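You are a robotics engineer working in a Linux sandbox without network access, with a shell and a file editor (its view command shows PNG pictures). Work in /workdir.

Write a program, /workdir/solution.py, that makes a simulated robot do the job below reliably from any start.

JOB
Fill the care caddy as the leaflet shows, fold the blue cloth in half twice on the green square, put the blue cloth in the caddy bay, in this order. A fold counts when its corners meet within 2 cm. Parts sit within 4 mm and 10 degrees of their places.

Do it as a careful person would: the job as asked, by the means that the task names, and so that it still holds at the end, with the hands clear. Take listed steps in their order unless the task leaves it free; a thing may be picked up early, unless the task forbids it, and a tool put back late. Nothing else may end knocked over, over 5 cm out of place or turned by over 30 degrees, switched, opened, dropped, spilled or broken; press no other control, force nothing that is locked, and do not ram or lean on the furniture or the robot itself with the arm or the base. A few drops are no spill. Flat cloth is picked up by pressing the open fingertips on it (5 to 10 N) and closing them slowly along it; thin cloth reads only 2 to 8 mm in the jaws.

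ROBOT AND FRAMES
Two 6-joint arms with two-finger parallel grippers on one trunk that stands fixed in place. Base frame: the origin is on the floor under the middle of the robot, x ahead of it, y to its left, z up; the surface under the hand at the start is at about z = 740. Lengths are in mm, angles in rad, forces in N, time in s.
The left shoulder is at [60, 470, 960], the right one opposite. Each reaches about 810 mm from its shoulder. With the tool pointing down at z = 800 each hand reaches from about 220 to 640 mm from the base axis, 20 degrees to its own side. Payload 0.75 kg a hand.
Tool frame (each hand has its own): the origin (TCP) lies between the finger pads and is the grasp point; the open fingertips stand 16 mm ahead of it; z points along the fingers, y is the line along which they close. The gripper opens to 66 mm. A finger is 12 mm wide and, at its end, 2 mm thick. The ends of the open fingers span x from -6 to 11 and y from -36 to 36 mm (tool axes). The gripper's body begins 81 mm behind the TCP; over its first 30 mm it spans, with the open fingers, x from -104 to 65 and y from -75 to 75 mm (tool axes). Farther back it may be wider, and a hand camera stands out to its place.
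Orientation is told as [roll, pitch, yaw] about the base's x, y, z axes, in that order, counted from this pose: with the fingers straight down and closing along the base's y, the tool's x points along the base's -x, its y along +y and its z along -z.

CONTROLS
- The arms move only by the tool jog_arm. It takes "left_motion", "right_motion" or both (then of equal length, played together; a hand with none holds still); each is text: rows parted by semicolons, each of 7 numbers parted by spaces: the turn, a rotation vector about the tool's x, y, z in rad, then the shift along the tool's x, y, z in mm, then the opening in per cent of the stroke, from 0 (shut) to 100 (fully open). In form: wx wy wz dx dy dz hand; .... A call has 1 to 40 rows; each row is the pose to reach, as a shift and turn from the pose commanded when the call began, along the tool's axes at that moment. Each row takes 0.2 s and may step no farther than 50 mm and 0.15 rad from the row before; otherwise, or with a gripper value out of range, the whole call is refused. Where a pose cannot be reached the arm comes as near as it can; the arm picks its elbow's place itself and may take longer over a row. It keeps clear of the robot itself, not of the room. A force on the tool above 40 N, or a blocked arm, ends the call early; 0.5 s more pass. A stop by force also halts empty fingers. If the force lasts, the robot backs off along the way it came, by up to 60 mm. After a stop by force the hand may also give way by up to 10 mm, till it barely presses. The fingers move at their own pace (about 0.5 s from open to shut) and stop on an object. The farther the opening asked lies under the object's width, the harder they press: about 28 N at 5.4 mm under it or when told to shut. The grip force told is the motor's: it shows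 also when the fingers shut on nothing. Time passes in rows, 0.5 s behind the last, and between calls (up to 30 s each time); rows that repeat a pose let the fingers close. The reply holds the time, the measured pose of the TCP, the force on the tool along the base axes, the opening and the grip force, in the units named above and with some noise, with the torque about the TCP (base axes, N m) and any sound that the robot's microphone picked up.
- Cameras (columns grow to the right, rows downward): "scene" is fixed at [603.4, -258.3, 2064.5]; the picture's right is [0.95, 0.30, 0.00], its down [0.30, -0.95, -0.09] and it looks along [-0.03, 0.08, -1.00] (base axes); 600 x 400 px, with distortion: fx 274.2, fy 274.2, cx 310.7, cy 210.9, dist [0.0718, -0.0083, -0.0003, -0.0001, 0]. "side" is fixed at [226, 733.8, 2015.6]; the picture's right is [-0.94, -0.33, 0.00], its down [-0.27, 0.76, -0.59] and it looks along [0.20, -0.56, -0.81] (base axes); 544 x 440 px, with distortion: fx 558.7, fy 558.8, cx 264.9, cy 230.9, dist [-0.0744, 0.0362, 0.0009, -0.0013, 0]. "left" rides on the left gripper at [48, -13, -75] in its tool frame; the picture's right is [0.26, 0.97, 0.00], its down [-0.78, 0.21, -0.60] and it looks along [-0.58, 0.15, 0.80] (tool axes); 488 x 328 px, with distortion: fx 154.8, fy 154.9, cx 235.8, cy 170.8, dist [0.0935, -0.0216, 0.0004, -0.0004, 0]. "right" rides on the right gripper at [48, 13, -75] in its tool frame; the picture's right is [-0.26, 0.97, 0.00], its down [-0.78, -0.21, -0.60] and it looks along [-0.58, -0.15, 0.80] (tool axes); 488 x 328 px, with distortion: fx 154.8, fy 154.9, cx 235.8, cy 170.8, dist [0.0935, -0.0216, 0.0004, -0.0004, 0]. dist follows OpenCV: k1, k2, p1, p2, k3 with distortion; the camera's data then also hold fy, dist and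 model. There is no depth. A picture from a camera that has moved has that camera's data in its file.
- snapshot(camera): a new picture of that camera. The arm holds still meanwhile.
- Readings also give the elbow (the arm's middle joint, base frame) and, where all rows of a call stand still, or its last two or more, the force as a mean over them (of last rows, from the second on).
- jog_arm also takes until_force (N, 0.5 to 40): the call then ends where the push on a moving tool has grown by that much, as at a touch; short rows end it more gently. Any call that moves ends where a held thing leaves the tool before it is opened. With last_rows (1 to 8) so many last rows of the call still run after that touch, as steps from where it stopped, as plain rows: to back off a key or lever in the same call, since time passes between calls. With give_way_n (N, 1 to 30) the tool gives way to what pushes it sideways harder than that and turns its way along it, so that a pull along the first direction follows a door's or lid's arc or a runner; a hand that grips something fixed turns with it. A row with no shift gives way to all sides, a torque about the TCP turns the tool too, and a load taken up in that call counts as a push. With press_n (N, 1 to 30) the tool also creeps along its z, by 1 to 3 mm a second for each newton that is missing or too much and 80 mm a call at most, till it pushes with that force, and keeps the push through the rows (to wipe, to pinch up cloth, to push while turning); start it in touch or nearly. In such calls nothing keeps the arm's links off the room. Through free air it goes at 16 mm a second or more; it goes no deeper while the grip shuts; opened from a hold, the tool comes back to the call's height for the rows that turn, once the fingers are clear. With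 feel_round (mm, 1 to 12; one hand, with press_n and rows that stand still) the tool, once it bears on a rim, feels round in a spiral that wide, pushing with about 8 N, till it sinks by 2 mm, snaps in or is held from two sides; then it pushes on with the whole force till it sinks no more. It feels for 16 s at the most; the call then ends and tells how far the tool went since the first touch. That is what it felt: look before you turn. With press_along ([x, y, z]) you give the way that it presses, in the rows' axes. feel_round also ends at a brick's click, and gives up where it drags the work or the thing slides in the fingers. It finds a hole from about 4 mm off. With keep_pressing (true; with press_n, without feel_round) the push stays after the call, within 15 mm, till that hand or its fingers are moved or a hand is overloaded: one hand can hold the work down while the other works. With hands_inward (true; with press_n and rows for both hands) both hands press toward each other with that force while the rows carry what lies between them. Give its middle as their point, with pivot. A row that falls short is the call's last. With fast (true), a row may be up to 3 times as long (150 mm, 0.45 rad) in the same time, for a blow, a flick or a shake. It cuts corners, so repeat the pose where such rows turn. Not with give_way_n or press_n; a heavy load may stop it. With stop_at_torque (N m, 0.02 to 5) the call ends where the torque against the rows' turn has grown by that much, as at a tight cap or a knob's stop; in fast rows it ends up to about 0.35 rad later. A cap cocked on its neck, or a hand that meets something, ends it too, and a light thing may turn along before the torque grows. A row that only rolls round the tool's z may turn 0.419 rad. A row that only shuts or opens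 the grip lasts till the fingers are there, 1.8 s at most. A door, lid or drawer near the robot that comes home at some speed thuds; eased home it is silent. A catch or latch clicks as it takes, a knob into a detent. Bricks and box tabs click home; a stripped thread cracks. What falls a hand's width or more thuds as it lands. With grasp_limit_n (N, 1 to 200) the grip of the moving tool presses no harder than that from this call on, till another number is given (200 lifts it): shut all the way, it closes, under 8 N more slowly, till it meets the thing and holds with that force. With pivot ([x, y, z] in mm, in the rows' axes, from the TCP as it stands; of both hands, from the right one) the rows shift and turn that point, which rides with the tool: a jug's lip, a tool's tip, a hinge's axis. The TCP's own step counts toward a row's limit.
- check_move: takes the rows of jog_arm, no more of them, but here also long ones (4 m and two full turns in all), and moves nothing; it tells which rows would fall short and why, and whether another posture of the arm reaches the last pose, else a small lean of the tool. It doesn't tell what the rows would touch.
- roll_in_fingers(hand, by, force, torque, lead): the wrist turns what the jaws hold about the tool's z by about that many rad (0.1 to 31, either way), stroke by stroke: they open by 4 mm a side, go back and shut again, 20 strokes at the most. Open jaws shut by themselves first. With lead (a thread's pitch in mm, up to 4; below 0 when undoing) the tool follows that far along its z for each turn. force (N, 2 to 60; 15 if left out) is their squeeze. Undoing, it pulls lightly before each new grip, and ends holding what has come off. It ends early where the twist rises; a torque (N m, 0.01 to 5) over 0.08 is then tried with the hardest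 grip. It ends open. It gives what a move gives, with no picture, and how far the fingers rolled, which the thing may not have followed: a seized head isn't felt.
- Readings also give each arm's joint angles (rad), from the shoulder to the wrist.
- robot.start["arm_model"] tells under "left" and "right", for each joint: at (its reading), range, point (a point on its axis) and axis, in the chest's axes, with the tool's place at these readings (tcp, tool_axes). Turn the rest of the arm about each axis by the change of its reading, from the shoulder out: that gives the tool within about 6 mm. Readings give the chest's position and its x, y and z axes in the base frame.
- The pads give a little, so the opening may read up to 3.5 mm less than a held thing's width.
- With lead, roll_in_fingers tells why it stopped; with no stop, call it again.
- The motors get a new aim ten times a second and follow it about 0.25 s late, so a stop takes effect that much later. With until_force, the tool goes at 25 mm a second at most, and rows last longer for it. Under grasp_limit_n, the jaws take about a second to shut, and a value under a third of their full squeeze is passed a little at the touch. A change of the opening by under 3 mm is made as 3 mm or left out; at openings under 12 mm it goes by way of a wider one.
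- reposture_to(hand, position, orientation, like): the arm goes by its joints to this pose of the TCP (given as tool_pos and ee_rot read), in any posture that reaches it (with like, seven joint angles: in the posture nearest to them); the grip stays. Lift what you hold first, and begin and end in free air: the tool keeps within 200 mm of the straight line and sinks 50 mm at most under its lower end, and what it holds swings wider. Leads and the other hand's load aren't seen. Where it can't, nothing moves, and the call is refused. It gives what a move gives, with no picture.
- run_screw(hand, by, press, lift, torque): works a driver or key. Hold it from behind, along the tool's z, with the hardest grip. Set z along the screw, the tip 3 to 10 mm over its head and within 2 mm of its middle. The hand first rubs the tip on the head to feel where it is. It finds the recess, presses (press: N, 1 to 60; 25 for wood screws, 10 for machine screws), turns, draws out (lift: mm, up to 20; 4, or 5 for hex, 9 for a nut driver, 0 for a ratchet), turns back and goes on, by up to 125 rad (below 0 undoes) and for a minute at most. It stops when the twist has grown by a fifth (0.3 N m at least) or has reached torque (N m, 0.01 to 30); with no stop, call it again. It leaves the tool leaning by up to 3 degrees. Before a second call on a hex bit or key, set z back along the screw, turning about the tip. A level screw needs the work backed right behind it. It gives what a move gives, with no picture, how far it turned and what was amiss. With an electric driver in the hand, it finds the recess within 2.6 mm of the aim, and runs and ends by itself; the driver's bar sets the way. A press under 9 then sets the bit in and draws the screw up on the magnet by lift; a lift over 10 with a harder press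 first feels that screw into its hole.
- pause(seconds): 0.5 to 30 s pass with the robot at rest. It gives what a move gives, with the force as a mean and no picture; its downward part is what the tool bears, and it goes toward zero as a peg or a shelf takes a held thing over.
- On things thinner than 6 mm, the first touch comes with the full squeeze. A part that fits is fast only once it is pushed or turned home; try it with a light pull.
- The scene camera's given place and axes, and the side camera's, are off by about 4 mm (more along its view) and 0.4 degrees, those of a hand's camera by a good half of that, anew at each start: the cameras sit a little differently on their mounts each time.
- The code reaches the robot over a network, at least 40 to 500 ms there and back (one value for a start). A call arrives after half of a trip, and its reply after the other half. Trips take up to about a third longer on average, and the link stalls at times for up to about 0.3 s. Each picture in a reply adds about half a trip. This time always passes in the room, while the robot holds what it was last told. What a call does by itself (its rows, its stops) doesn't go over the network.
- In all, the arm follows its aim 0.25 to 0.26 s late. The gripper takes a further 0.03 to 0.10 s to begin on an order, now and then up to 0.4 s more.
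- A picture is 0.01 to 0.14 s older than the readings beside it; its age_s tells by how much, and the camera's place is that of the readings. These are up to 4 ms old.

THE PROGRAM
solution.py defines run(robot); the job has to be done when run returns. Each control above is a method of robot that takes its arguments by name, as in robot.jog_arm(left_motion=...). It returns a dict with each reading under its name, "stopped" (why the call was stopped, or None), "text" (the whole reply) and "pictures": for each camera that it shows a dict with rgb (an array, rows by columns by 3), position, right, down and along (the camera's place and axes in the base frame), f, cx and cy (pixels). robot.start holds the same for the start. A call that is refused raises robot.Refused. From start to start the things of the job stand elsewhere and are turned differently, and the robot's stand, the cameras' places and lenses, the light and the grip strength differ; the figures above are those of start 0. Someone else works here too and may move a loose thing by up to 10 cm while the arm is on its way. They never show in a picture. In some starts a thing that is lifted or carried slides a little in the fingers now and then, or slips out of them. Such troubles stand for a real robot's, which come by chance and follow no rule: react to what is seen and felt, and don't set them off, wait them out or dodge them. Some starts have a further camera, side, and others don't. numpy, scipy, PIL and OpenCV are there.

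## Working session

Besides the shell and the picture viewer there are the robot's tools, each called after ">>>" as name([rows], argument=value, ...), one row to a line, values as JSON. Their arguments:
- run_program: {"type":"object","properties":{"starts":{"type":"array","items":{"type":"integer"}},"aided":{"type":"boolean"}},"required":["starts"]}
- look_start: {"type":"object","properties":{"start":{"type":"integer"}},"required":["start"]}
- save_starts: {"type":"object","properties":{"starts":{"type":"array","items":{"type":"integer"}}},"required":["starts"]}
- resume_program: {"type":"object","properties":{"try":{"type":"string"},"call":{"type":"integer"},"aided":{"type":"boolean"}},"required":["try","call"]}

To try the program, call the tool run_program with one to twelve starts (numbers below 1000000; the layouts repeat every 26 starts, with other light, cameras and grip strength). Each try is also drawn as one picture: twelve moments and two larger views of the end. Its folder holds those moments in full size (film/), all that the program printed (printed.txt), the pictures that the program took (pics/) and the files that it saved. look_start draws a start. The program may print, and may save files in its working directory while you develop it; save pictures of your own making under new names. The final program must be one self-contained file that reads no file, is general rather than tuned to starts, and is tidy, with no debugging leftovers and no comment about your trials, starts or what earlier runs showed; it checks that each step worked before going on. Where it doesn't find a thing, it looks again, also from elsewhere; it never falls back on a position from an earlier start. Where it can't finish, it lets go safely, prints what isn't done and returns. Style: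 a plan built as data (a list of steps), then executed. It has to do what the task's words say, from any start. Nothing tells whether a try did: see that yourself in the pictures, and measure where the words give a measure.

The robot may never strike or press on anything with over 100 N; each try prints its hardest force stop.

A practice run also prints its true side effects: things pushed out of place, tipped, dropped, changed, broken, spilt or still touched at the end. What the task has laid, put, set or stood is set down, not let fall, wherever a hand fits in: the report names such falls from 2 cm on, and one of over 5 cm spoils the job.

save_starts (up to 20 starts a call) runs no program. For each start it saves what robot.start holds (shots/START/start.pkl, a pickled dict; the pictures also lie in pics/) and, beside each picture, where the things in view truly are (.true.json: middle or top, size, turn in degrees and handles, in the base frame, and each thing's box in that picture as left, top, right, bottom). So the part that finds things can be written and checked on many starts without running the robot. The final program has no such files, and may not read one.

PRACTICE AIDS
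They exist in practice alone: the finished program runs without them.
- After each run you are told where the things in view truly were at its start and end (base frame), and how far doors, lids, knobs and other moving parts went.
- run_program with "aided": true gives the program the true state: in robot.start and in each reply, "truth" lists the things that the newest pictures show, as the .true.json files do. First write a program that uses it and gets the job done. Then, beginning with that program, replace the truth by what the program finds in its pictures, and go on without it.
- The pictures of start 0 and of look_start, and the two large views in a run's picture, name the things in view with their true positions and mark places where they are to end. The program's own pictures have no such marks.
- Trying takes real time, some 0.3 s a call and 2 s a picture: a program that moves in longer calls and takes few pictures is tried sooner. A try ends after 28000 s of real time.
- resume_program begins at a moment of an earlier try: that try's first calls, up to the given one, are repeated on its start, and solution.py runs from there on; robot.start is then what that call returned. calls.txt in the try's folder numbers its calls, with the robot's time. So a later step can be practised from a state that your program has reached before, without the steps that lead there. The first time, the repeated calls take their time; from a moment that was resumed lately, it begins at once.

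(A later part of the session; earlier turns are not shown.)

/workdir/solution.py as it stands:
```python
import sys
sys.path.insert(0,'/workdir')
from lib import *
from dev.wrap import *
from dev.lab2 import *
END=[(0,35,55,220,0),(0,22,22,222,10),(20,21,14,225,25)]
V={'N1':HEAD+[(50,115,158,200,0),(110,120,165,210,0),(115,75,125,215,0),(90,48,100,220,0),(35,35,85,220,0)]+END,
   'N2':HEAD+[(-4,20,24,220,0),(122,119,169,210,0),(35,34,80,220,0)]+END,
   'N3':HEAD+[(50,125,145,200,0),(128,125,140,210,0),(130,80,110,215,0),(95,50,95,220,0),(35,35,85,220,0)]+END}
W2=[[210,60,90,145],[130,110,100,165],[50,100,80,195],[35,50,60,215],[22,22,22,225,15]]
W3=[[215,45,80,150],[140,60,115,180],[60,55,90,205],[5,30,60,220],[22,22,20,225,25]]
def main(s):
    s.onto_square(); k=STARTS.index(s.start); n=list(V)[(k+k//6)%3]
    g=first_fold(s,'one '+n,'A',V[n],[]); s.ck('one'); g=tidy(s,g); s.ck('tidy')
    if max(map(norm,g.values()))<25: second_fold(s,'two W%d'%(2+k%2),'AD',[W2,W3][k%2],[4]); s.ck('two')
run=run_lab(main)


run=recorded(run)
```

View /workdir/v/a.png

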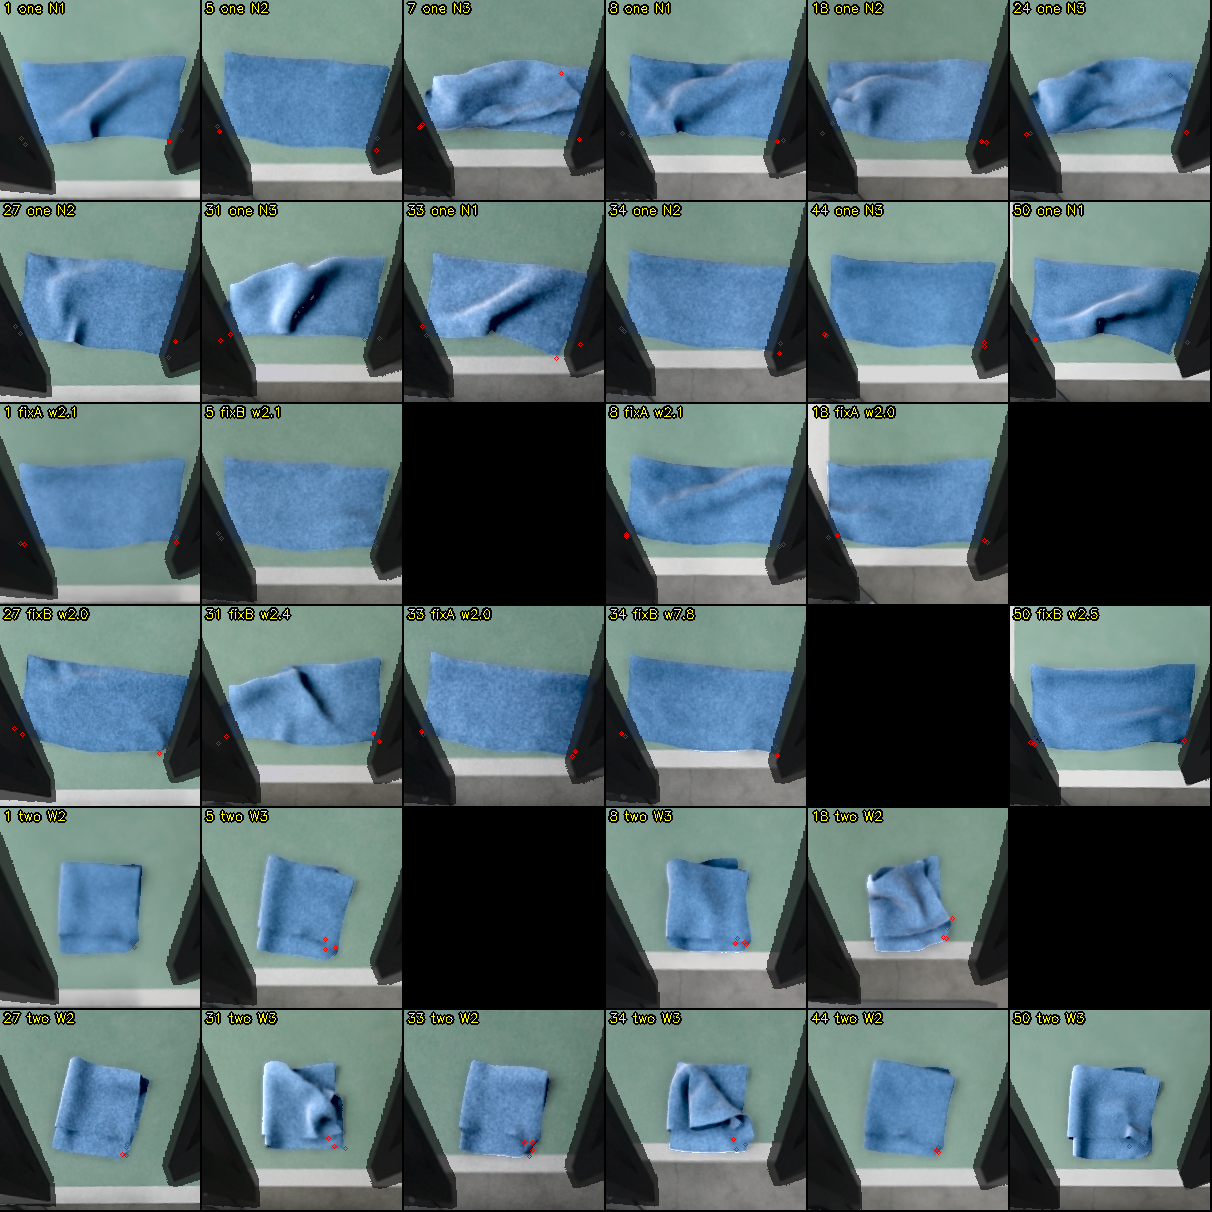

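```bash
cd /workdir; ls; cat env.sh; cat build.py; cat dev/lab2.py; cat exp/b2.py
```

```text
__pycache__
build.py
dev
env.sh
exp
lib.py
model16.pkl
model2.pkl
mont.py
old
pics
runs
shots
sim
solution.py
src
start0
summ.py
t.py
t1.log
v
export OMP_NUM_THREADS=1 OPENBLAS_NUM_THREADS=1 PYTHONPATH=/workdir:$PYTHONPATH
cd /workdir
"""build.py [exp.py]: write lib.py (all of src); solution.py is the clean program, or a dev runner if an experiment is given."""
import sys,glob
src=''.join(open(f).read() for f in sorted(glob.glob('/workdir/src/*.py'))).rstrip()+'\n'
open('/workdir/lib.py','w').write(src)
if len(sys.argv)>1:
    src="import sys\nsys.path.insert(0,'/workdir')\nfrom lib import *\nfrom dev.wrap import *\n"+open(sys.argv[1]).read()+'\n\nrun=recorded(run)\n'
open('/workdir/solution.py','w').write(src)
from dev.fold import *
def idx(s,n): return [s.order['ADBC'.index(k)] for k in n]
def at(s,n,c=None): c=s.known() if c is None else c; return c[idx(s,n)].mean(0)
def corner_frame(s,target,c=None):
    """origin in the lower corner(s); u along the way the flap came from, v along the other edge"""
    o=at(s,target,c)*[1,1,0]+[0,0,TABLE]; y=flat(at(s,'D',c)-at(s,'C',c)); x=np.cross(y,UP)
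    if target in('D','C'): return o,x,(-y if target=='D' else y)
    u=s.along if target=='BC' else -s.along; return o,u,np.cross(s.along,UP)
def plan(fr,first,W):
    ws=[first]
    for w in W: ws.append(world(fr,[*w,0][:5],ws[-1][3]))
    return ws
def hold(s,held,fr,yaw,W,inner=34,outer=-10,tilt=2,side=0):
    o,u,v=fr; d=u*np.cos(np.radians(yaw))+v*np.sin(np.radians(yaw)); c=at(s,held)+side*v
    s.at=np.r_[(c+inner*d)[:2],TABLE+3,bearing(d),-tilt]; s.f,s.sl=s.flip_for(plan(fr,s.at,W)); return s.take(c,d,s.f,inner,outer,tilt)
def move(s,fr,W,speed=151):
    ws=plan(fr,s.at,W); s.at=ws[-1]; return glide(s,ws,s.f,speed)
def drop(s):
    s.R.settle(tipped(s.at,s.f),TIP,(2,3),2); s.let_go()
def above(s,tag,at=None):
    R=s.R; at=np.array(s.truth['centre'])+s.off if at is None else at; R.opening=66; rise(R,830); R.swing(tool_pose([at[0]-125,at[1]-10,985],0,-25,10)); c=s.now(tag)
    top_view(s,s.shots[-1][1],np.array(s.truth['centre'])+s.off,c,tag,175,1.75); return c
def pairs(s):
    return {n:np.array(rel(corner_frame(s,t),at(s,n))[:2]) for n,t in('AD','BC')}
def report1(s,tag):
    c=above(s,tag); p=s.shots[-1][1]; fr=s.frame1(c); g=pairs(s)
    print('  R',tag,'A',g['A'].tolist(),'B',g['B'].tolist(),'top %.0f'%(s.truth['top_z']-TABLE),'crease',profile(s,p),'drift',ri(fr[0]-s.o0)[:2],'%.0f'%bearing(fr[1])); return g
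def first_fold(s,tag,held,W,stops,yaw=135,side=0,inner=34,**kw):
    s.name(); target={'A':'D','B':'C'}[held]; free='B' if held=='A' else 'A'; s.o0=s.frame1(s.known())[0]
    for t in range(2):
        if hold(s,held,corner_frame(s,target),yaw,W,inner,inner-44,side=side): break
        s.let_go(40); s.over('again')
    s.now('held'); fr=corner_frame(s,target); trail=[]
    for a,b in zip([0,*stops],[*stops,len(W)]):
        move(s,fr,W[a:b])
        if b<len(W):
            s.now('step'); out=np.array(rel(corner_frame(s,target),np.array(s.truth['corners'])+s.off)); trail.append(str(rel(corner_frame(s,{'A':'D','B':'C'}[free]),at(s,free))).replace(' ',''))
    drop(s); trail and print('  R   free corner',*trail,'slack %.0f'%s.sl); return report1(s,tag)
def report2(s,tag,fr):
    c=above(s,tag); o=at(s,s.base)*[1,1,0]+[0,0,TABLE]
    print('  R',tag,stack(s),'ADBC',str(rel((o,*fr[1:]),c[s.order])).replace(' ',''),'drift',rel(fr,o)[:2])
def second_fold(s,tag,held,W,stops,yaw=135,side=0,inner=44,outer=-16,tilt=4):
    s.along=flat(at(s,'AD')-at(s,'BC')); s.base=target='BC' if held=='AD' else 'AD'
    for t in range(2):
        if hold(s,held,corner_frame(s,target),yaw,W,inner,outer,tilt,side): break
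        s.let_go(40); s.over('again')
    w=s.R.width; fr0=corner_frame(s,target)
    for a,b in zip([0,*stops],[*stops,len(W)]):
        s.now('step'); fr=corner_frame(s,target); held_at=rel((s.tip()*[1,1,0]+[0,0,TABLE],*fr[1:]),s.known()[idx(s,held)]-UP*(s.tip()[2]-TABLE)); move(s,fr,W[a:b],110)
    drop(s); print('  R   w',w,'in hand',held_at,'slack %.0f'%s.sl); report2(s,tag,fr0)
def results(pattern):
    import glob
    rows=[(l.split('_start')[1],[t[3:].rstrip() for t in open(l+'/full.txt') if t.startswith('  R') or 'Error' in t or 'Refused' in t]) for l in glob.glob('/workdir/runs/'+pattern)]
    for st,ls in sorted(rows,key=lambda r:int(r[0])):
        print('==',st); print('\n'.join(ls))
def table(pattern,want,cols=6,out='/workdir/v/a.png'):
    import glob
    runs=sorted(glob.glob(f'/workdir/runs/{pattern}/shots.pkl'),key=lambda r:int(r.split('_start')[1].split('/')[0])); ims=[]
    for w in want:
        for r in runs:
            got=[t[2] for t in pickle.load(open(r,'rb'))[0] if t[2] is not None and t[0].startswith(w)]; ims.append(got[-1] if got else np.zeros((9,9,3),np.uint8))
    grid(ims,cols,out)
STARTS=[1,5,7,8,18,24,27,31,33,34,44,50]
HEAD=[(137,171,50,155,0),(-30,168,84,165,0),(-8,102,122,190,0)]
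def correct(s,n,tag,lean=25):
    target={'A':'D','B':'C'}[n]; fr=corner_frame(s,target); e=pairs(s)[n]; t=e+24; end=(21,21,14,45,-lean)
    if e[0]>8: W=[(t[0]-8,t[1],45,45,0),(8,30,60,45,0),(4,18,22,45,-10),end]
    elif e[1]>8: W=[((t[0]+21)/2,(t[1]+12)/2,24,45,0),(21,10,16,45,-10),end]
    else: W=[((t[0]+21)/2,(t[1]+21)/2,26,45,-10),end]
    if not hold(s,n,fr,45,W,tilt=2 if min(e)<-15 else .7): s.let_go(40); print('  R   empty'); return report1(s,tag+n)
    w=s.R.width; s.now('held'); move(s,corner_frame(s,target),W,110); drop(s); return report1(s,tag+n+' w%.1f'%w)
def tidy(s,g,tries=3,limit=12):
    for k in range(tries):
        n=max(g,key=lambda n:norm(g[n])*(1.5 if n=='B' else 1)*(norm(g[n])>limit))
        if not limit<norm(g[n])<100: break
        g=correct(s,n,'fix')
    return g
from dev.lab2 import *
END=[(0,35,55,220,0),(0,22,22,222,10),(20,21,14,225,25)]
V={'N1':HEAD+[(50,115,158,200,0),(110,120,165,210,0),(115,75,125,215,0),(90,48,100,220,0),(35,35,85,220,0)]+END,
   'N2':HEAD+[(-4,20,24,220,0),(122,119,169,210,0),(35,34,80,220,0)]+END,
   'N3':HEAD+[(50,125,145,200,0),(128,125,140,210,0),(130,80,110,215,0),(95,50,95,220,0),(35,35,85,220,0)]+END}
W2=[[210,60,90,145],[130,110,100,165],[50,100,80,195],[35,50,60,215],[22,22,22,225,15]]
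W3=[[215,45,80,150],[140,60,115,180],[60,55,90,205],[5,30,60,220],[22,22,20,225,25]]
def main(s):
    s.onto_square(); k=STARTS.index(s.start); n=list(V)[(k+k//6)%3]
    g=first_fold(s,'one '+n,'A',V[n],[]); s.ck('one'); g=tidy(s,g); s.ck('tidy')
    if max(map(norm,g.values()))<25: second_fold(s,'two W%d'%(2+k%2),'AD',[W2,W3][k%2],[4]); s.ck('two')
run=run_lab(main)
```

```bash
cd /workdir; cat dev/fold.py; wc -l src/*
```

```text
from dev.view import *
import pickle,os
TIP=np.array([2,0,16.])
def flat(v): return unit(np.asarray(v,float)*[1,1,0])
def near(a,b): return b+(a-b+180)%360-180
def ri(a): return np.round(a).astype(int).tolist()
def tipped(w,flip):
    """w: x, y, z of the fingertips, bearing of the closing line, lean of the tool's back towards that bearing"""
    axes=turn(level(w[3]+90)*np.radians(w[4]))@tool_pose((0,0,0),w[3]+90,0,180*flip)[:3,:3]
    return pose(w[:3]-axes@TIP,axes)
def polyline(ws,f):
    ws=np.array(ws); t=np.cumsum([0]+[max(norm(b[:3]-a[:3]),norm(b[3:]-a[3:])*1.5,1) for a,b in zip(ws,ws[1:])]); t/=t[-1]
    return lambda u: tipped(np.array([np.interp(u,t,v) for v in ws.T]),f)
def world(fr,w,ref):
    o,x,y=fr; sg=np.sign(np.cross(x,y)[2]); return np.r_[(o+w[0]*x+w[1]*y)[:2],TABLE+w[2],near(bearing(x)+sg*w[3],ref),w[4]]
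def rel(fr,c): o,x,y=fr; return ri(np.array([(c-o)@x,(c-o)@y,c[...,2]-TABLE]).T)
def enh(im):
    l=cv2.cvtColor(im,cv2.COLOR_BGR2LAB).astype(np.float32); b=(im[...,0].astype(int)-im[...,1])>20
    if b.sum()>100: m=np.median(l[...,0][b]); l[...,0]=np.where(b,(l[...,0]-m)*3+140,l[...,0])
    return cv2.cvtColor(l.clip(0,255).astype(np.uint8),cv2.COLOR_LAB2BGR)
class Lab:
    def __init__(s,robot,ck=None):
        s.robot=robot; s.shots=[]; s.data=[]; s.start=int(os.getcwd().split('start')[-1])
        if ck: s.b,s.off,s.order=robot.restore(ck); s.b.robot=s.b.left.robot=s.b.right.robot=robot
        else:
            s.b=Bench(robot); s.b.calibrate(); s.b.use(s.b.right); park(s.b.left); s.order=None
            s.off=(s.b.square[:3,3]-robot.truth['green square']['top'])*[1,1,0]
        s.R=s.b.right; sq=s.b.square[:3,3]; s.centre=np.array([max(sq[0]-142,450),min(sq[1]+135,-470),TABLE])
    def ck(s,name=''): s.robot.checkpoint((s.b,s.off,s.order),name)
    @property
    def truth(s): return s.robot.truth['blue cloth']
    def known(s): return np.array(s.truth['own_corners'])+s.off
    def now(s,tag=''):
        p=s.R.look(); c=s.known(); s.shots.append((tag,p,None,c,s.truth['top_z'])); s.data.append(('see',c)); return c
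    def over(s,tag,at=None):
        R=s.R; at=s.known().mean(0) if at is None else at; R.opening=66; rise(R,830); R.swing(tool_pose([at[0]-25,at[1]-10,1060],0,-5)); c=s.now(tag); p=s.shots[-1][1]
        xr,yr=(at[0]-190,at[0]+190),(at[1]-190,at[1]+190); im=enh(top(p,xr,yr,2))
        for k,q in enumerate(c): cv2.circle(im,top_px(q,xr,yr,2),2,(0,0,255),1)
        s.shots[-1]=(tag,p,label(im,f'{s.start} {tag}'),c,s.truth['top_z']); return c
    def tip(s): return apply(s.R.tool,TIP)
    def flip_for(s,ws):
        R=s.R
        def worst(f):
            way=polyline(ws,f); T=[way(u) for u in np.linspace(0,1,41)]; J=np.array([R.joints_for(t) for t in T])
            return min(min(map(R.slack,T)),30)-abs(J[:,5]).max()-1000*(abs(np.diff(J,axis=0)).max()>1.2)
        f=max((0,1),key=worst); return f,worst(f)
    def press(s,T,W,force,lean=.4):
        R=s.R; R.opening=W; R.swing(shifted(T,[0,0,35])); R.line(T,90); R.settle(T,TIP,(2.5,lean),3); R.set_opening(W,8,press_n=force)
    def take(s,c,inw,f,inner=34,outer=-10,tilt=2,force=7):
        R=s.R; W=inner-outer; T=tipped(np.r_[(c+(outer+W/2)*inw)[:2],TABLE+8+abs(tilt),bearing(inw),-tilt],f)
        s.press(T,W,force); S=R.command; t=np.arange(1,11)/10; s.info='in %.0f'%((s.tip()-c)@inw+W/2)
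        R.jog([R.backward(shifted(S,inw*W/2*min(1,u+.1)*1.15)) for u in t],W*(1-t),press_n=force)
        s.data.append(('take',s.tip(),inw,R.width)); return R.width>.8
    def go(s,ws,f,speed):
        ws=[np.r_[s.tip(),ws[0][3:]],*ws[1:]]; ok=s.R.trace(polyline(ws,f),speed); s.data.append(('go',np.array(ws),speed,s.tip())); return ok
    def let_go(s,opening=30):
        R=s.R; s.data.append(('free',s.tip())); R.set_opening(opening,1); R.line(shifted(R.tool,-60*R.tool[:3,2]),80)
    def carry(s,c0,inw,frame,W,tag,speed=85,last=85,track=True,steps=False,**grip):
        R=s.R; fr=frame(s.known()); ws=[np.r_[c0+grip.get('inner',34)*inw,bearing(inw),-grip.get('tilt',2)]]
        for w in W: ws.append(world(fr,w,ws[-1][3]))
        f,sl=s.flip_for(ws); ok=s.take(c0,inw,f,**grip); s.w=R.width; s.sl=sl
        if not ok: print(' ',tag,'EMPTY',R.width); s.let_go(40); return None
        if track:
            for k in range(len(ws)-3) if steps else []: s.go(ws[k:k+2],f,speed); print('     ',rel(fr,s.now(tag+' step')[s.order]))
            s.go(ws[-3:-1] if steps else ws[:-1],f,speed); c=s.now(tag+' high'); print('  ',tag,s.info,'w',s.w,R.width,'slack %.0f'%sl,'high',rel(fr,c[s.order]))
            e=world(frame(c),W[-1],ws[-2][3]); s.go([ws[-2],e],f,last); R.settle(tipped(e,f),TIP,(2,3),2)
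            c=s.now(tag+' held'); print('    tip',rel(fr,s.tip()),'held',rel(fr,c[s.order]))
        else: s.go(ws,f,speed)
        s.let_go(); c=s.over(tag); print('    end',rel(fr,c[s.order]),'top',s.truth['top_z']-TABLE); return c
    def slide(s,p,q,closing,turn_by):
        R=s.R; ws=[np.r_[p[:2],TABLE+9,closing,0],np.r_[q[:2],TABLE+9,closing+turn_by,0]]; f,_=s.flip_for(ws); s.press(tipped(ws[0],f),60,5,.6)
        R.line(at_height(tipped(ws[1],f),R.tool[2,3]),60,press_n=5); R.lift(800,100)
    def onto_square(s):
        s.robot.snapshot(camera='scene'); c=s.known()
        for k in range(4):
            mid=c.mean(0); yaw=(bearing(c[0]-c[1])+45)%90-45; d=(s.centre-mid)*[1,1,0]
            if abs(d[0])<12 and abs(d[1])<25 and abs(yaw)<6: break
            if norm(d)<12: d=level(-90)
            lead=max((yaw+90*j for j in range(4)),key=lambda a:level(a)@d)
            s.slide(mid+100*level(lead),s.centre+100*level(lead-yaw),lead+90,-yaw); c=s.over('slid',s.centre)
        s.data.append(('flat',c)); return c
    def name(s):
        c=s.known(); far=np.argsort(-c[:,0]); A,B=sorted(far[:2],key=lambda k:-c[k,1]); D,C=sorted(far[2:],key=lambda k:-c[k,1]); s.order=[A,D,B,C]; return c
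    def frame1(s,c):
        A,D,B,C=s.order; y=flat(c[D]-c[C]); return (c[C]+c[D])/2*[1,1,0]+[0,0,TABLE],np.cross(y,UP),y
    def gaps1(s):
        A,D,B,C=s.order; c=s.known(); o,x,y=s.frame1(c); return [ri([d@x,d@y]) for d in(c[A]-c[D],c[B]-c[C])]
    def first(s,W,tag='one',**kw):
        for t in range(2):
            c=s.name(); A,D,B,C=s.order; c=s.carry(c[A],flat(c[C]-c[A]),s.frame1,W,tag,**kw)
            if c is not None: return c
            s.over('again')
    def second(s,W,tag='two',t_edge=0,**kw):
        A,D,B,C=s.order
        for t in range(2):
            c=s.known(); u=flat(c[D]-c[C]); v=np.cross(u,UP); inw=unit(v-u); fr=lambda c:((c[B]+c[C])/2*[1,1,0]+[0,0,TABLE],u,v)
            if t_edge: inw=-u
            c=s.carry((c[A]+c[D])/2+t_edge*v,inw,fr,W,tag,**{'inner':44,'outer':-16,'tilt':4,**kw})
            if c is not None: return c
            s.over('again')
    def spread(s): c=s.known(); return np.linalg.norm(c[:,None,:2]-c[None,:,:2],axis=2).max()
    def stray(s):
        """the corner that is out of a flat square, and where it belongs"""
        c=s.known(); opts=[]
        for k in range(4):
            a,o,b=c[(k+1)%4],c[(k+2)%4],c[(k+3)%4]; opts.append((abs(norm(a-o)-279)+abs(norm(b-o)-279)+abs(norm(a-b)-394),k,a+b-o))
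        return min(opts,key=lambda t:t[0])
    def unfold(s):
        A,D,B,C=s.order; c=s.known(); o,x,y=s.frame1(c)
        s.carry(c[A],unit(x-y),s.frame1,[[65,-9,141,342,2],[188,12,86,319,-12],[244,0,101,384,3],[300,150,30,415,3]],'undo',129,track=False,tilt=0)
        for k in range(3):
            bad,j,home=s.stray(); c=s.known(); d=(home-c[j])*[1,1,0]
            if bad<40 and norm(d)<18 and s.truth['top_z']<TABLE+14: return True
            if bad>70 or norm(d)<18: return False
            n=unit(d); out=flat(home-c[(j+2)%4]); inw=-(out-2*(out@n)*n); fr=(c[j]*[1,1,0]+[0,0,TABLE],n,np.cross(UP,n)); L=norm(d); a=bearing(inw)-bearing(n); e=near(bearing(out)-bearing(n),a)
            s.carry(c[j],inw,lambda c:fr,[[L*.3,0,30+L*.35,a,0],[L*.7,0,30+L*.35,e,0],[L-10*np.cos(np.radians(e)),-10*np.sin(np.radians(e)),18,e,10]],'fix',110,track=False,tilt=0 if c[j,2]>TABLE+2 else 2)
        return False
    def save(s):
        ims=[t[2] for t in s.shots if t[2] is not None]; ims and grid(ims,6,'shots.png'); pickle.dump((s.shots,s.data),open('shots.pkl','wb'))
def top_view(s,p,q,c,tag,half=70,res=.6):
    xr,yr=(q[0]-half,q[0]+half),(q[1]-half,q[1]+half); im=enh(top(p,xr,yr,res,TABLE+2))
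    for v in c: cv2.circle(im,top_px(p.on_plane(p.pixels(v),TABLE+2)[0],xr,yr,res),2,(0,0,255),1)
    s.shots[-1]=(tag,p,label(im,f'{s.start} {tag}'),c,s.truth['top_z'])
def close(s,q,inw,tag,h=42):
    R=s.R; T=tool_pose(np.r_[(q-inw*(48*h/91+12))[:2],TABLE+h+16],bearing(inw)+12); R.opening=66
    if norm((R.tool[:3,3]-T[:3,3])[:2])>40: rise(R,820); R.swing(at_height(T,820))
    R.swing(T); c=s.now(tag); top_view(s,s.shots[-1][1],q+30*inw,c,tag); return c
def whole(s,tag,at=None,depth=140):
    R=s.R; at=s.known().mean(0) if at is None else at; R.opening=66; rise(R,830); R.swing(tool_pose([at[0]-depth/2+5,at[1]-8,935+depth/4],0,-22,10)); c=s.now(tag)
    top_view(s,s.shots[-1][1],at+[30,0,0],c,tag,175,1.5); return c
def pinch(s,c,inw,f,inner=34,outer=-10,thick=1.5,force=7):
    R=s.R; W=inner-outer; pin=np.r_[(c+inner*inw)[:2],TABLE+8+thick]
    def at(w,pin):
        tilt=min(np.degrees(np.arctan2(thick,w)),22); return tipped(np.r_[pin-(inw*np.cos(np.radians(tilt))+UP*np.sin(np.radians(tilt)))*w/2,bearing(inw),-tilt],f)
    T=at(W,pin); s.press(T,W,force); S=R.command; t=np.arange(1,11)/10; s.info='in %.0f'%((s.tip()-c)@inw+W/2)
    B=R.true_pose(R.aim()); rows=[]
    for u in t:
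        G=at(W*(1-min(1,u+.1)),pin+inw*W/2*.15*u); rows.append(R.joints_for(pose(B[:3,3]+G[:3,3]-T[:3,3],G[:3,:3]@T[:3,:3].T@B[:3,:3])))
    R.jog(rows,W*(1-t),press_n=force); s.data.append(('take',s.tip(),inw,R.width)); s.w=R.width; s.lean=-min(np.degrees(np.arctan2(thick,.01)),22); return R.width>.8
def relay(s,k,j,frame,W,tag,end=(15,-16,17),thick=0,speed=110,inner=34,outer=-10):
    '''lay corner k on corner j; frame(c): origin in the bottom corner, x and y along its edges'''
    R=s.R; c=s.known(); c0=c[k].mean(0); fr=frame(c); o,x,y=fr; inw=unit(x+y); b=bearing(inw)
    ws=[np.r_[c0+inner*inw,b,0]]+[np.r_[(o+w[0]*x+w[1]*y)[:2],TABLE+w[2],b,0] for w in W]
    last=lambda o:np.r_[(o+end[0]*x+end[1]*y)[:2],TABLE+end[2],b,-15]
    f,sl=s.flip_for(ws+[last(o)]); before=rel(fr,c0)
    if not pinch(s,c0,inw,f,inner,outer,thick): print(tag,before,'EMPTY'); s.let_go(40); close(s,o,inw,tag); return
    ws[0][4]=s.lean; s.go(ws,f,speed); c=s.now(tag+' high'); moved=rel(fr,c[j].mean(0)); high=rel(fr,c[k].mean(0)-s.tip()+o)
    e=last(frame(c)[0]); s.go([ws[-1],e],f,85); c=s.now(tag+' low'); fr2=frame(c); R.settle(tipped(last(fr2[0]),f),TIP,(2,3),3)
    tip=s.tip(); s.let_go(); c=close(s,fr2[0],inw,tag); fr3=frame(c)
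    print(tag,before,s.info,'w',s.w,'bottom',moved,rel(fr,fr2[0])[:2],rel(fr,fr3[0])[:2],'held',high,'tip',rel(fr3,tip),'->',rel(fr3,c[k].mean(0)))
def run_lab(f,ck=None):
    def run(robot):
        lab=Lab(robot,ck(int(os.getcwd().split('start')[-1])) if callable(ck) else ck)
        try: f(lab)
        finally: lab.save()
    return run
def variant(first): return int(os.path.basename(os.getcwd())[:3])-first
def sheet(pattern,want,cols=6,out='/workdir/v/a.png',sc=1,limit=36):
    import glob
    ims=[t[2] for r in sorted(glob.glob(f'/workdir/runs/{pattern}/shots.pkl')) for t in pickle.load(open(r,'rb'))[0] if t[2] is not None and t[0].startswith(want)]
    grid(ims[:limit],cols,out,sc)

def strip(run,want,cols=4,out='/workdir/v/a.png',sc=1):
    ims=[]
    for r in run:
        for t in pickle.load(open(f'/workdir/runs/{r}/shots.pkl','rb'))[0]:
            if t[0].startswith(want): ims.append(cv2.resize(t[2],(246,246)) if t[2] is not None else label(cv2.resize(enh(bgr(t[1]))[:250,60:430],(364,246),interpolation=cv2.INTER_AREA)[:,40:330],t[0]))
    grid(ims,cols,out,sc)
def transfer(s,inner=46,outer=-16,tilt=7,steps=True,touch=88,hang=172,end=(-62,22),speed=70):
    R=s.R; b=s.b; c=s.known(); t=s.truth; mid=np.array(t['centre'])+s.off; tip=c.mean(0); inw=flat(mid-tip)
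    bay=apply(b.caddy,[*BAY_CENTRE[:2],FLOOR-DECK]); d=flat(apply(b.caddy,[1,1,0])-b.caddy[:3,3]); a=near(bearing(d),bearing(inw))
    def way(p,least=0):
        for lean in range(least,95,3):
            w=np.r_[p,a,-lean]
            if R.slack(tipped(w,0))>4 or R.slack(tipped(w,1))>4: return w
        return w
    ws=[np.r_[tip+inner*inw,bearing(inw),-tilt],np.r_[tip+inw*100+UP*130,bearing(inw),-10],np.r_[tip+inw*150+UP*215,a,-20],way(bay+d*touch+UP*(hang+45),25),way(bay+d*touch+UP*hang,25)]
    for u in(.33,.66,1): ws.append(way(bay+d*(touch+(end[0]-touch)*u)+UP*(hang+(end[1]-hang)*u),20))
    f,sl=s.flip_for(ws); ok=s.take(tip,inw,f,inner,outer,tilt); print('  take',s.info,R.width,'slack %.0f'%sl,[round(w[4]) for w in ws]); fr=(bay,d,np.cross(UP,d))
    if not ok: return s.let_go()
    s.go(ws[:2],f,90); c=s.now('bay lifted'); print('    ',R.width,ri(c-s.tip()))
    s.go(ws[1:5],f,120)
    for k in range(4,7):
        if steps or k==6: c=s.now('bay step'); print('    ',R.width,'tip',rel(fr,s.tip()),rel(fr,c))
        s.go(ws[k:k+2],f,speed)
    c=s.now('bay held'); print('    ',R.width,'tip',rel(fr,s.tip()),rel(fr,c)); s.let_go(); rise(R)
    p=b.view(R,bay,height=TRAVEL+60)[0]; c=s.known(); xr,yr=(bay[0]-140,bay[0]+140),(bay[1]-140,bay[1]+140); im=top(p,xr,yr,1.1,FLOOR+10)
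    for q in c: cv2.circle(im,top_px(q,xr,yr,1.1),2,(0,0,255),1)
    s.shots.append(('bay',p,label(im,f'{s.start} bay'),c,s.truth['top_z'])); s.data.append(('see',c))
    print('bay spread %.0f'%s.spread(),ri(c-bay),'outline',ri(np.array(s.truth['corners'])[:,:2]+s.off[:2]-bay[:2]),s.truth['top_z']-FLOOR,s.truth['lies_open'])
def glide(s,ws,f,speed):
    """like go, but learns where the robot's aim has got to"""
    R=s.R; ws=[np.r_[s.tip(),ws[0][3:]],*ws[1:]]; way=polyline(ws,f); ok=R.free_move(lambda u:R.joints_for(way(u)),speed); s.data.append(('go',np.array(ws),speed,s.tip())); return ok
def frames(s):
    A,D,B,C=s.order
    def frame(j,sg):
        def f(c): o,x,y=s.frame1(c); return c[j]*[1,1,0]+[0,0,TABLE],x,sg*y
        return f
    return {'A':(A,D,frame(D,-1)),'B':(B,C,frame(C,1))}
def unpinch(s,inw,W=44):
    R=s.R; S=R.command; t=np.arange(1,4)/3; s.data.append(('free',s.tip())); R.jog([R.backward(shifted(S,-inw*W/2*u)) for u in t],W*t); R.lift(800,100)
def pull(s,n,W,tilt=.7,end=(24,24,11),inw=None,speed=118):
    R=s.R; k,j,frame=frames(s)[n]; c=s.known(); fr=frame(c); o,x,y=fr; dia=unit(x+y); inw=dia if inw is None else inw; b=bearing(inw); e=near(bearing(dia),b); before=rel(fr,c[k])
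    at=lambda o,w:np.r_[(o+w[0]*x+w[1]*y)[:2],TABLE+w[2],e,-tilt]
    ws=[np.r_[(c[k]+34*inw)[:2],TABLE+3,b,-tilt]]+[at(o,w) for w in W]; f,sl=s.flip_for(ws+[at(o,end)])
    if not s.take(c[k],inw,f,tilt=tilt): print(n,before,'EMPTY',rel(fr,s.now()[k])); s.let_go(40); close(s,o,dia,'c'+n); return
    w=R.width; glide(s,ws,f,speed); c=s.now(n+' high'); high=rel(fr,c[k]-s.tip()+o); moved=rel(fr,c[j]); t1=rel(fr,s.tip())
    G=at(c[j],end); glide(s,[ws[-1],G],f,85); R.settle(tipped(G,f),TIP,(1.5,3),2); c=s.now(n+' low'); fr2=frame(c); tip=s.tip()
    unpinch(s,dia); c=close(s,fr2[0],dia,'c'+n); fr3=frame(c)
    print(n,before,'w',w,'held',high,'at',t1,'bottom',moved,rel(fr,fr2[0])[:2],'tip',rel(fr3,tip),'->',rel(fr3,c[k]),s.gaps1(),s.truth['top_z']-TABLE)
def ck_named(run,name):
    import re
    def f(st):
        n=[int(m) for m in re.findall(rf'== checkpoint (\d+) {name}\b',open(f'/workdir/runs/{run:03d}_start{st}/full.txt').read())][-1]; return f'/workdir/runs/{run:03d}_start{st}/ck_{n:04d}.pkl'
    return f
def scoop(s,c,inw,f,inner,outer,thick,force=7,most=22):
    """the inner finger pins the stack, the outer one stays on the table"""
    R=s.R; W=inner-outer; pin=np.r_[(c+inner*inw)[:2],TABLE+8+thick]
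    def at(w,pin):
        tilt=min(np.degrees(np.arctan2(thick,max(w,16))),most); return tipped(np.r_[pin-(inw*np.cos(np.radians(tilt))+UP*np.sin(np.radians(tilt)))*w/2,bearing(inw),-tilt],f),tilt
    T,_=at(W,pin); s.press(T,W,force); t=np.arange(1,13)/12; s.info='in %.0f'%((s.tip()-c)@inw+W/2)
    B=R.true_pose(R.aim()); rows=[]
    for u in t:
        G,tilt=at(W*(1-min(1,u+.09)),pin+inw*W/2*.15*u); rows.append(R.joints_for(pose(B[:3,3]+G[:3,3]-T[:3,3],G[:3,:3]@T[:3,:3].T@B[:3,:3])))
    R.jog(rows,W*(1-t),press_n=force); s.data.append(('take',s.tip(),inw,R.width)); s.w=R.width; s.lean=-tilt; return R.width>.8
def stack(s,fr=None):
    c=s.known(); return 'spread %.0f/%.0f'%(s.spread(),np.linalg.norm(c[:,None]-c[None],axis=2).max())+' z %s top %.0f open %s'%(ri(c[s.order,2]-TABLE),s.truth['top_z']-TABLE,s.truth['lies_open'])
def watch(s,target):
    L=s.b.left; best=None
    for x,y,z,tilt,spin,sw in itertools.product((260,320),(-90,-50,0),(980,1030),(10,25,40),range(-180,180,20),(-20,0)):
        T=tool_pose((x,y,z),L.heading_to(target)+sw,tilt,spin); cam=T@L.mount; v=apply(inverse(cam),target); v/=norm(v)
        cost=norm(target-cam[:3,3])+600*abs(v[0])+600*abs(v[1]+.15)+1000*(v[2]<0)
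        if (best is None or cost<best[0]) and L.slack(T)>5: best=cost,T
    L.swing(best[1])
def seen_from(p,target,half=230,size=(300,220)):
    z=unit(target-p.eye); x=unit(np.cross(z,UP)); y=np.cross(z,x); u,v=np.meshgrid(np.arange(size[0])-size[0]/2,np.arange(size[1])-size[1]/2)
    uv=p.pixels(target+(u[...,None]*x+v[...,None]*y)*2*half/size[0]); return enh((p.sample(p.rgb,uv)[...,::-1].clip(0,9)**.8*200).clip(0,255).astype(np.uint8))
def both(s,tag,left=True,scene=True):
    at=s.centre-[40,0,0]
    if scene:
        p=Picture(s.robot.snapshot(camera='scene')['pictures']['scene']); c=s.known(); im=enh(top(p,(at[0]-190,at[0]+210),(at[1]-210,at[1]+210),1.9))
        s.shots.append(('S'+tag,p,label(im,tag),c,s.truth['top_z'])); s.data.append(('see',c))
    if left:
        p=s.b.left.look(); c=s.known(); s.shots.append(('L'+tag,p,label(seen_from(p,at+[0,20,40]),tag),c,s.truth['top_z'])); s.data.append(('see',c))
    return c
M1=np.c_[[[137,-31,50],[-30,-28,84],[-8,38,122],[-4,120,24],[133,21,169],[43,108,67],[13,124,17]],[205,195,170,140,150,140,130],[0]*6+[15]].astype(float)
def stroke(s,W,f,speed=151):
    fr=s.frame1(s.known()); ws=[s.at]
    for w in W: ws.append(world(fr,w,ws[-1][3]))
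    ok=glide(s,ws,f,speed); s.at=ws[-1]; return ok
def state1(s):
    A,D,B,C=s.order; c=s.known(); fr=s.frame1(c); out=np.array(rel(fr,np.array(s.truth['corners'])+s.off)); E=out[np.argmax(out[:,0]+out[:,1])]; F=out[np.argmax(out[:,0]-out[:,1])]
    return 'tip %s A %s B %s E %s F %s bottom %s %.0f w%.0f'%(rel(fr,s.tip()),rel(fr,c[A]),rel(fr,c[B]),E.tolist(),F.tolist(),ri(fr[0]-s.o0)[:2],bearing(fr[1]),norm(c[D]-c[C]))
def take_A(s,W):
    c=s.name(); A,D,B,C=s.order; inw=flat(c[C]-c[A]); fr=s.frame1(c); s.o0=fr[0]; ws=[np.r_[c[A]+34*inw,bearing(inw),-2]]
    for w in W: ws.append(world(fr,w,ws[-1][3]))
    f,sl=s.flip_for(ws); ok=s.take(c[A],inw,f); s.at=ws[0]; return f
def take_edge(s,W,t=0,inner=30,outer=-12):
    c=s.name(); A,D,B,C=s.order; fr=s.frame1(c); o,x,y=fr; inw=-x; s.o0=o; p=(c[A]+c[B])/2+t*y; ws=[np.r_[p+inner*inw,bearing(inw),-2]]
    for w in W: ws.append(world(fr,w,ws[-1][3]))
    f,sl=s.flip_for(ws); ok=s.take(p,inw,f,inner,outer); s.at=ws[0]; print('slack %.0f'%sl,s.R.width); return f
def grasp(s,n,inw,W,tilt=2,look=True,speed=130,inner=34):
    """take corner n with the closing line at bearing inw (in the bottom's frame), go through W, let go"""
    k=s.order['ADBC'.index(n)]; c=s.known(); fr=s.frame1(c); d=level(bearing(fr[1])+inw); ws=[np.r_[c[k]+inner*d,bearing(d),-tilt]]; ws[0][2]=TABLE+3
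    for w in W: ws.append(world(fr,w,ws[-1][3]))
    f,sl=s.flip_for(ws); ok=s.take(c[k],d,f,inner,inner-44,tilt); s.at=ws[0]; print(' ',n,'slack %.0f'%sl,'w',s.R.width)
    if look:
        for j,w in enumerate(W): stroke(s,[w],f,speed); both(s,n+str(j),scene=False); print('  ',j,state1(s))
    else: stroke(s,W,f,speed)
    s.let_go(); rise(s.R,900); both(s,n+' end',scene=False); print(n,state1(s),s.truth['top_z']-TABLE)
def dash(s,W,f,fr=None):
    R=s.R; fr=fr or s.frame1(s.known()); ws=[s.at]
    for w in W: ws.append(world(fr,w,ws[-1][3]))
    ok=R.jog([R.joints_for(tipped(w,f))+SAG for w in ws[1:]],fast=True); s.at=ws[-1]; return ok
def short1(s):
    A,D,B,C=s.order; c=s.known(); fr=s.frame1(c); a,b=rel(fr,c[A]-c[D]+fr[0]+UP),rel(fr,c[B]-c[C]+fr[0]+UP)
    return 'tip %s A %s B %s drift %s %.0f top %.0f'%(rel(fr,s.tip()),a,b,ri(fr[0]-s.o0)[:2],bearing(fr[1]),s.truth['top_z']-TABLE)
def stroke_in(s,fr,W,f,speed=151):
    ws=[s.at]
    for w in W: ws.append(world(fr,w,ws[-1][3]))
    ok=glide(s,ws,f,speed); s.at=ws[-1]; return ok
def profile(s,p):
    """the crease: how far the silhouette reaches from the open edge, from the A side to the B side"""
    c=s.known(); o,x,y=s.frame1(c); t=np.arange(60,220,2.); out=[]
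    for v in(125,85,45,0,-45,-85,-125):
        rgb=p.sample(p.rgb,p.pixels(o+t[:,None]*x+v*y+UP*8)); b=(rgb[:,2]-rgb[:,1])/(rgb.sum(1)+.02)>.03; out.append(int(t[np.nonzero(b)[0].max()]) if b.any() else 0)
    return out
def result1(s,tag):
    c=whole(s,tag); p=s.shots[-1][1]; A,D,B,C=s.order; fr=s.frame1(c); o=s.gaps1()
    print(tag,'A',o[0],'B',o[1],'top %.0f'%(s.truth['top_z']-TABLE),'crease',profile(s,p),'drift',ri(fr[0]-s.o0)[:2],'%.0f'%bearing(fr[1]))
def fold_with(s,W,tag,speed=151,track=2):
    W=np.array(W,float); f=take_A(s,W); s.now('held'); stroke(s,W[:-track],f,speed); s.now('high'); stroke(s,W[-track:],f,110)
    s.R.settle(tipped(s.at,f),TIP,(2,3),2); s.let_go(); result1(s,tag)
   24 src/00_head.py
   83 src/10_geometry.py
  231 src/20_arm.py
   70 src/25_gripper.py
  195 src/30_picture.py
  256 src/40_calibration.py
  190 src/50_parts.py
  111 src/55_bench.py
  134 src/60_handling.py
  191 src/65_filling.py
 1485 total
```

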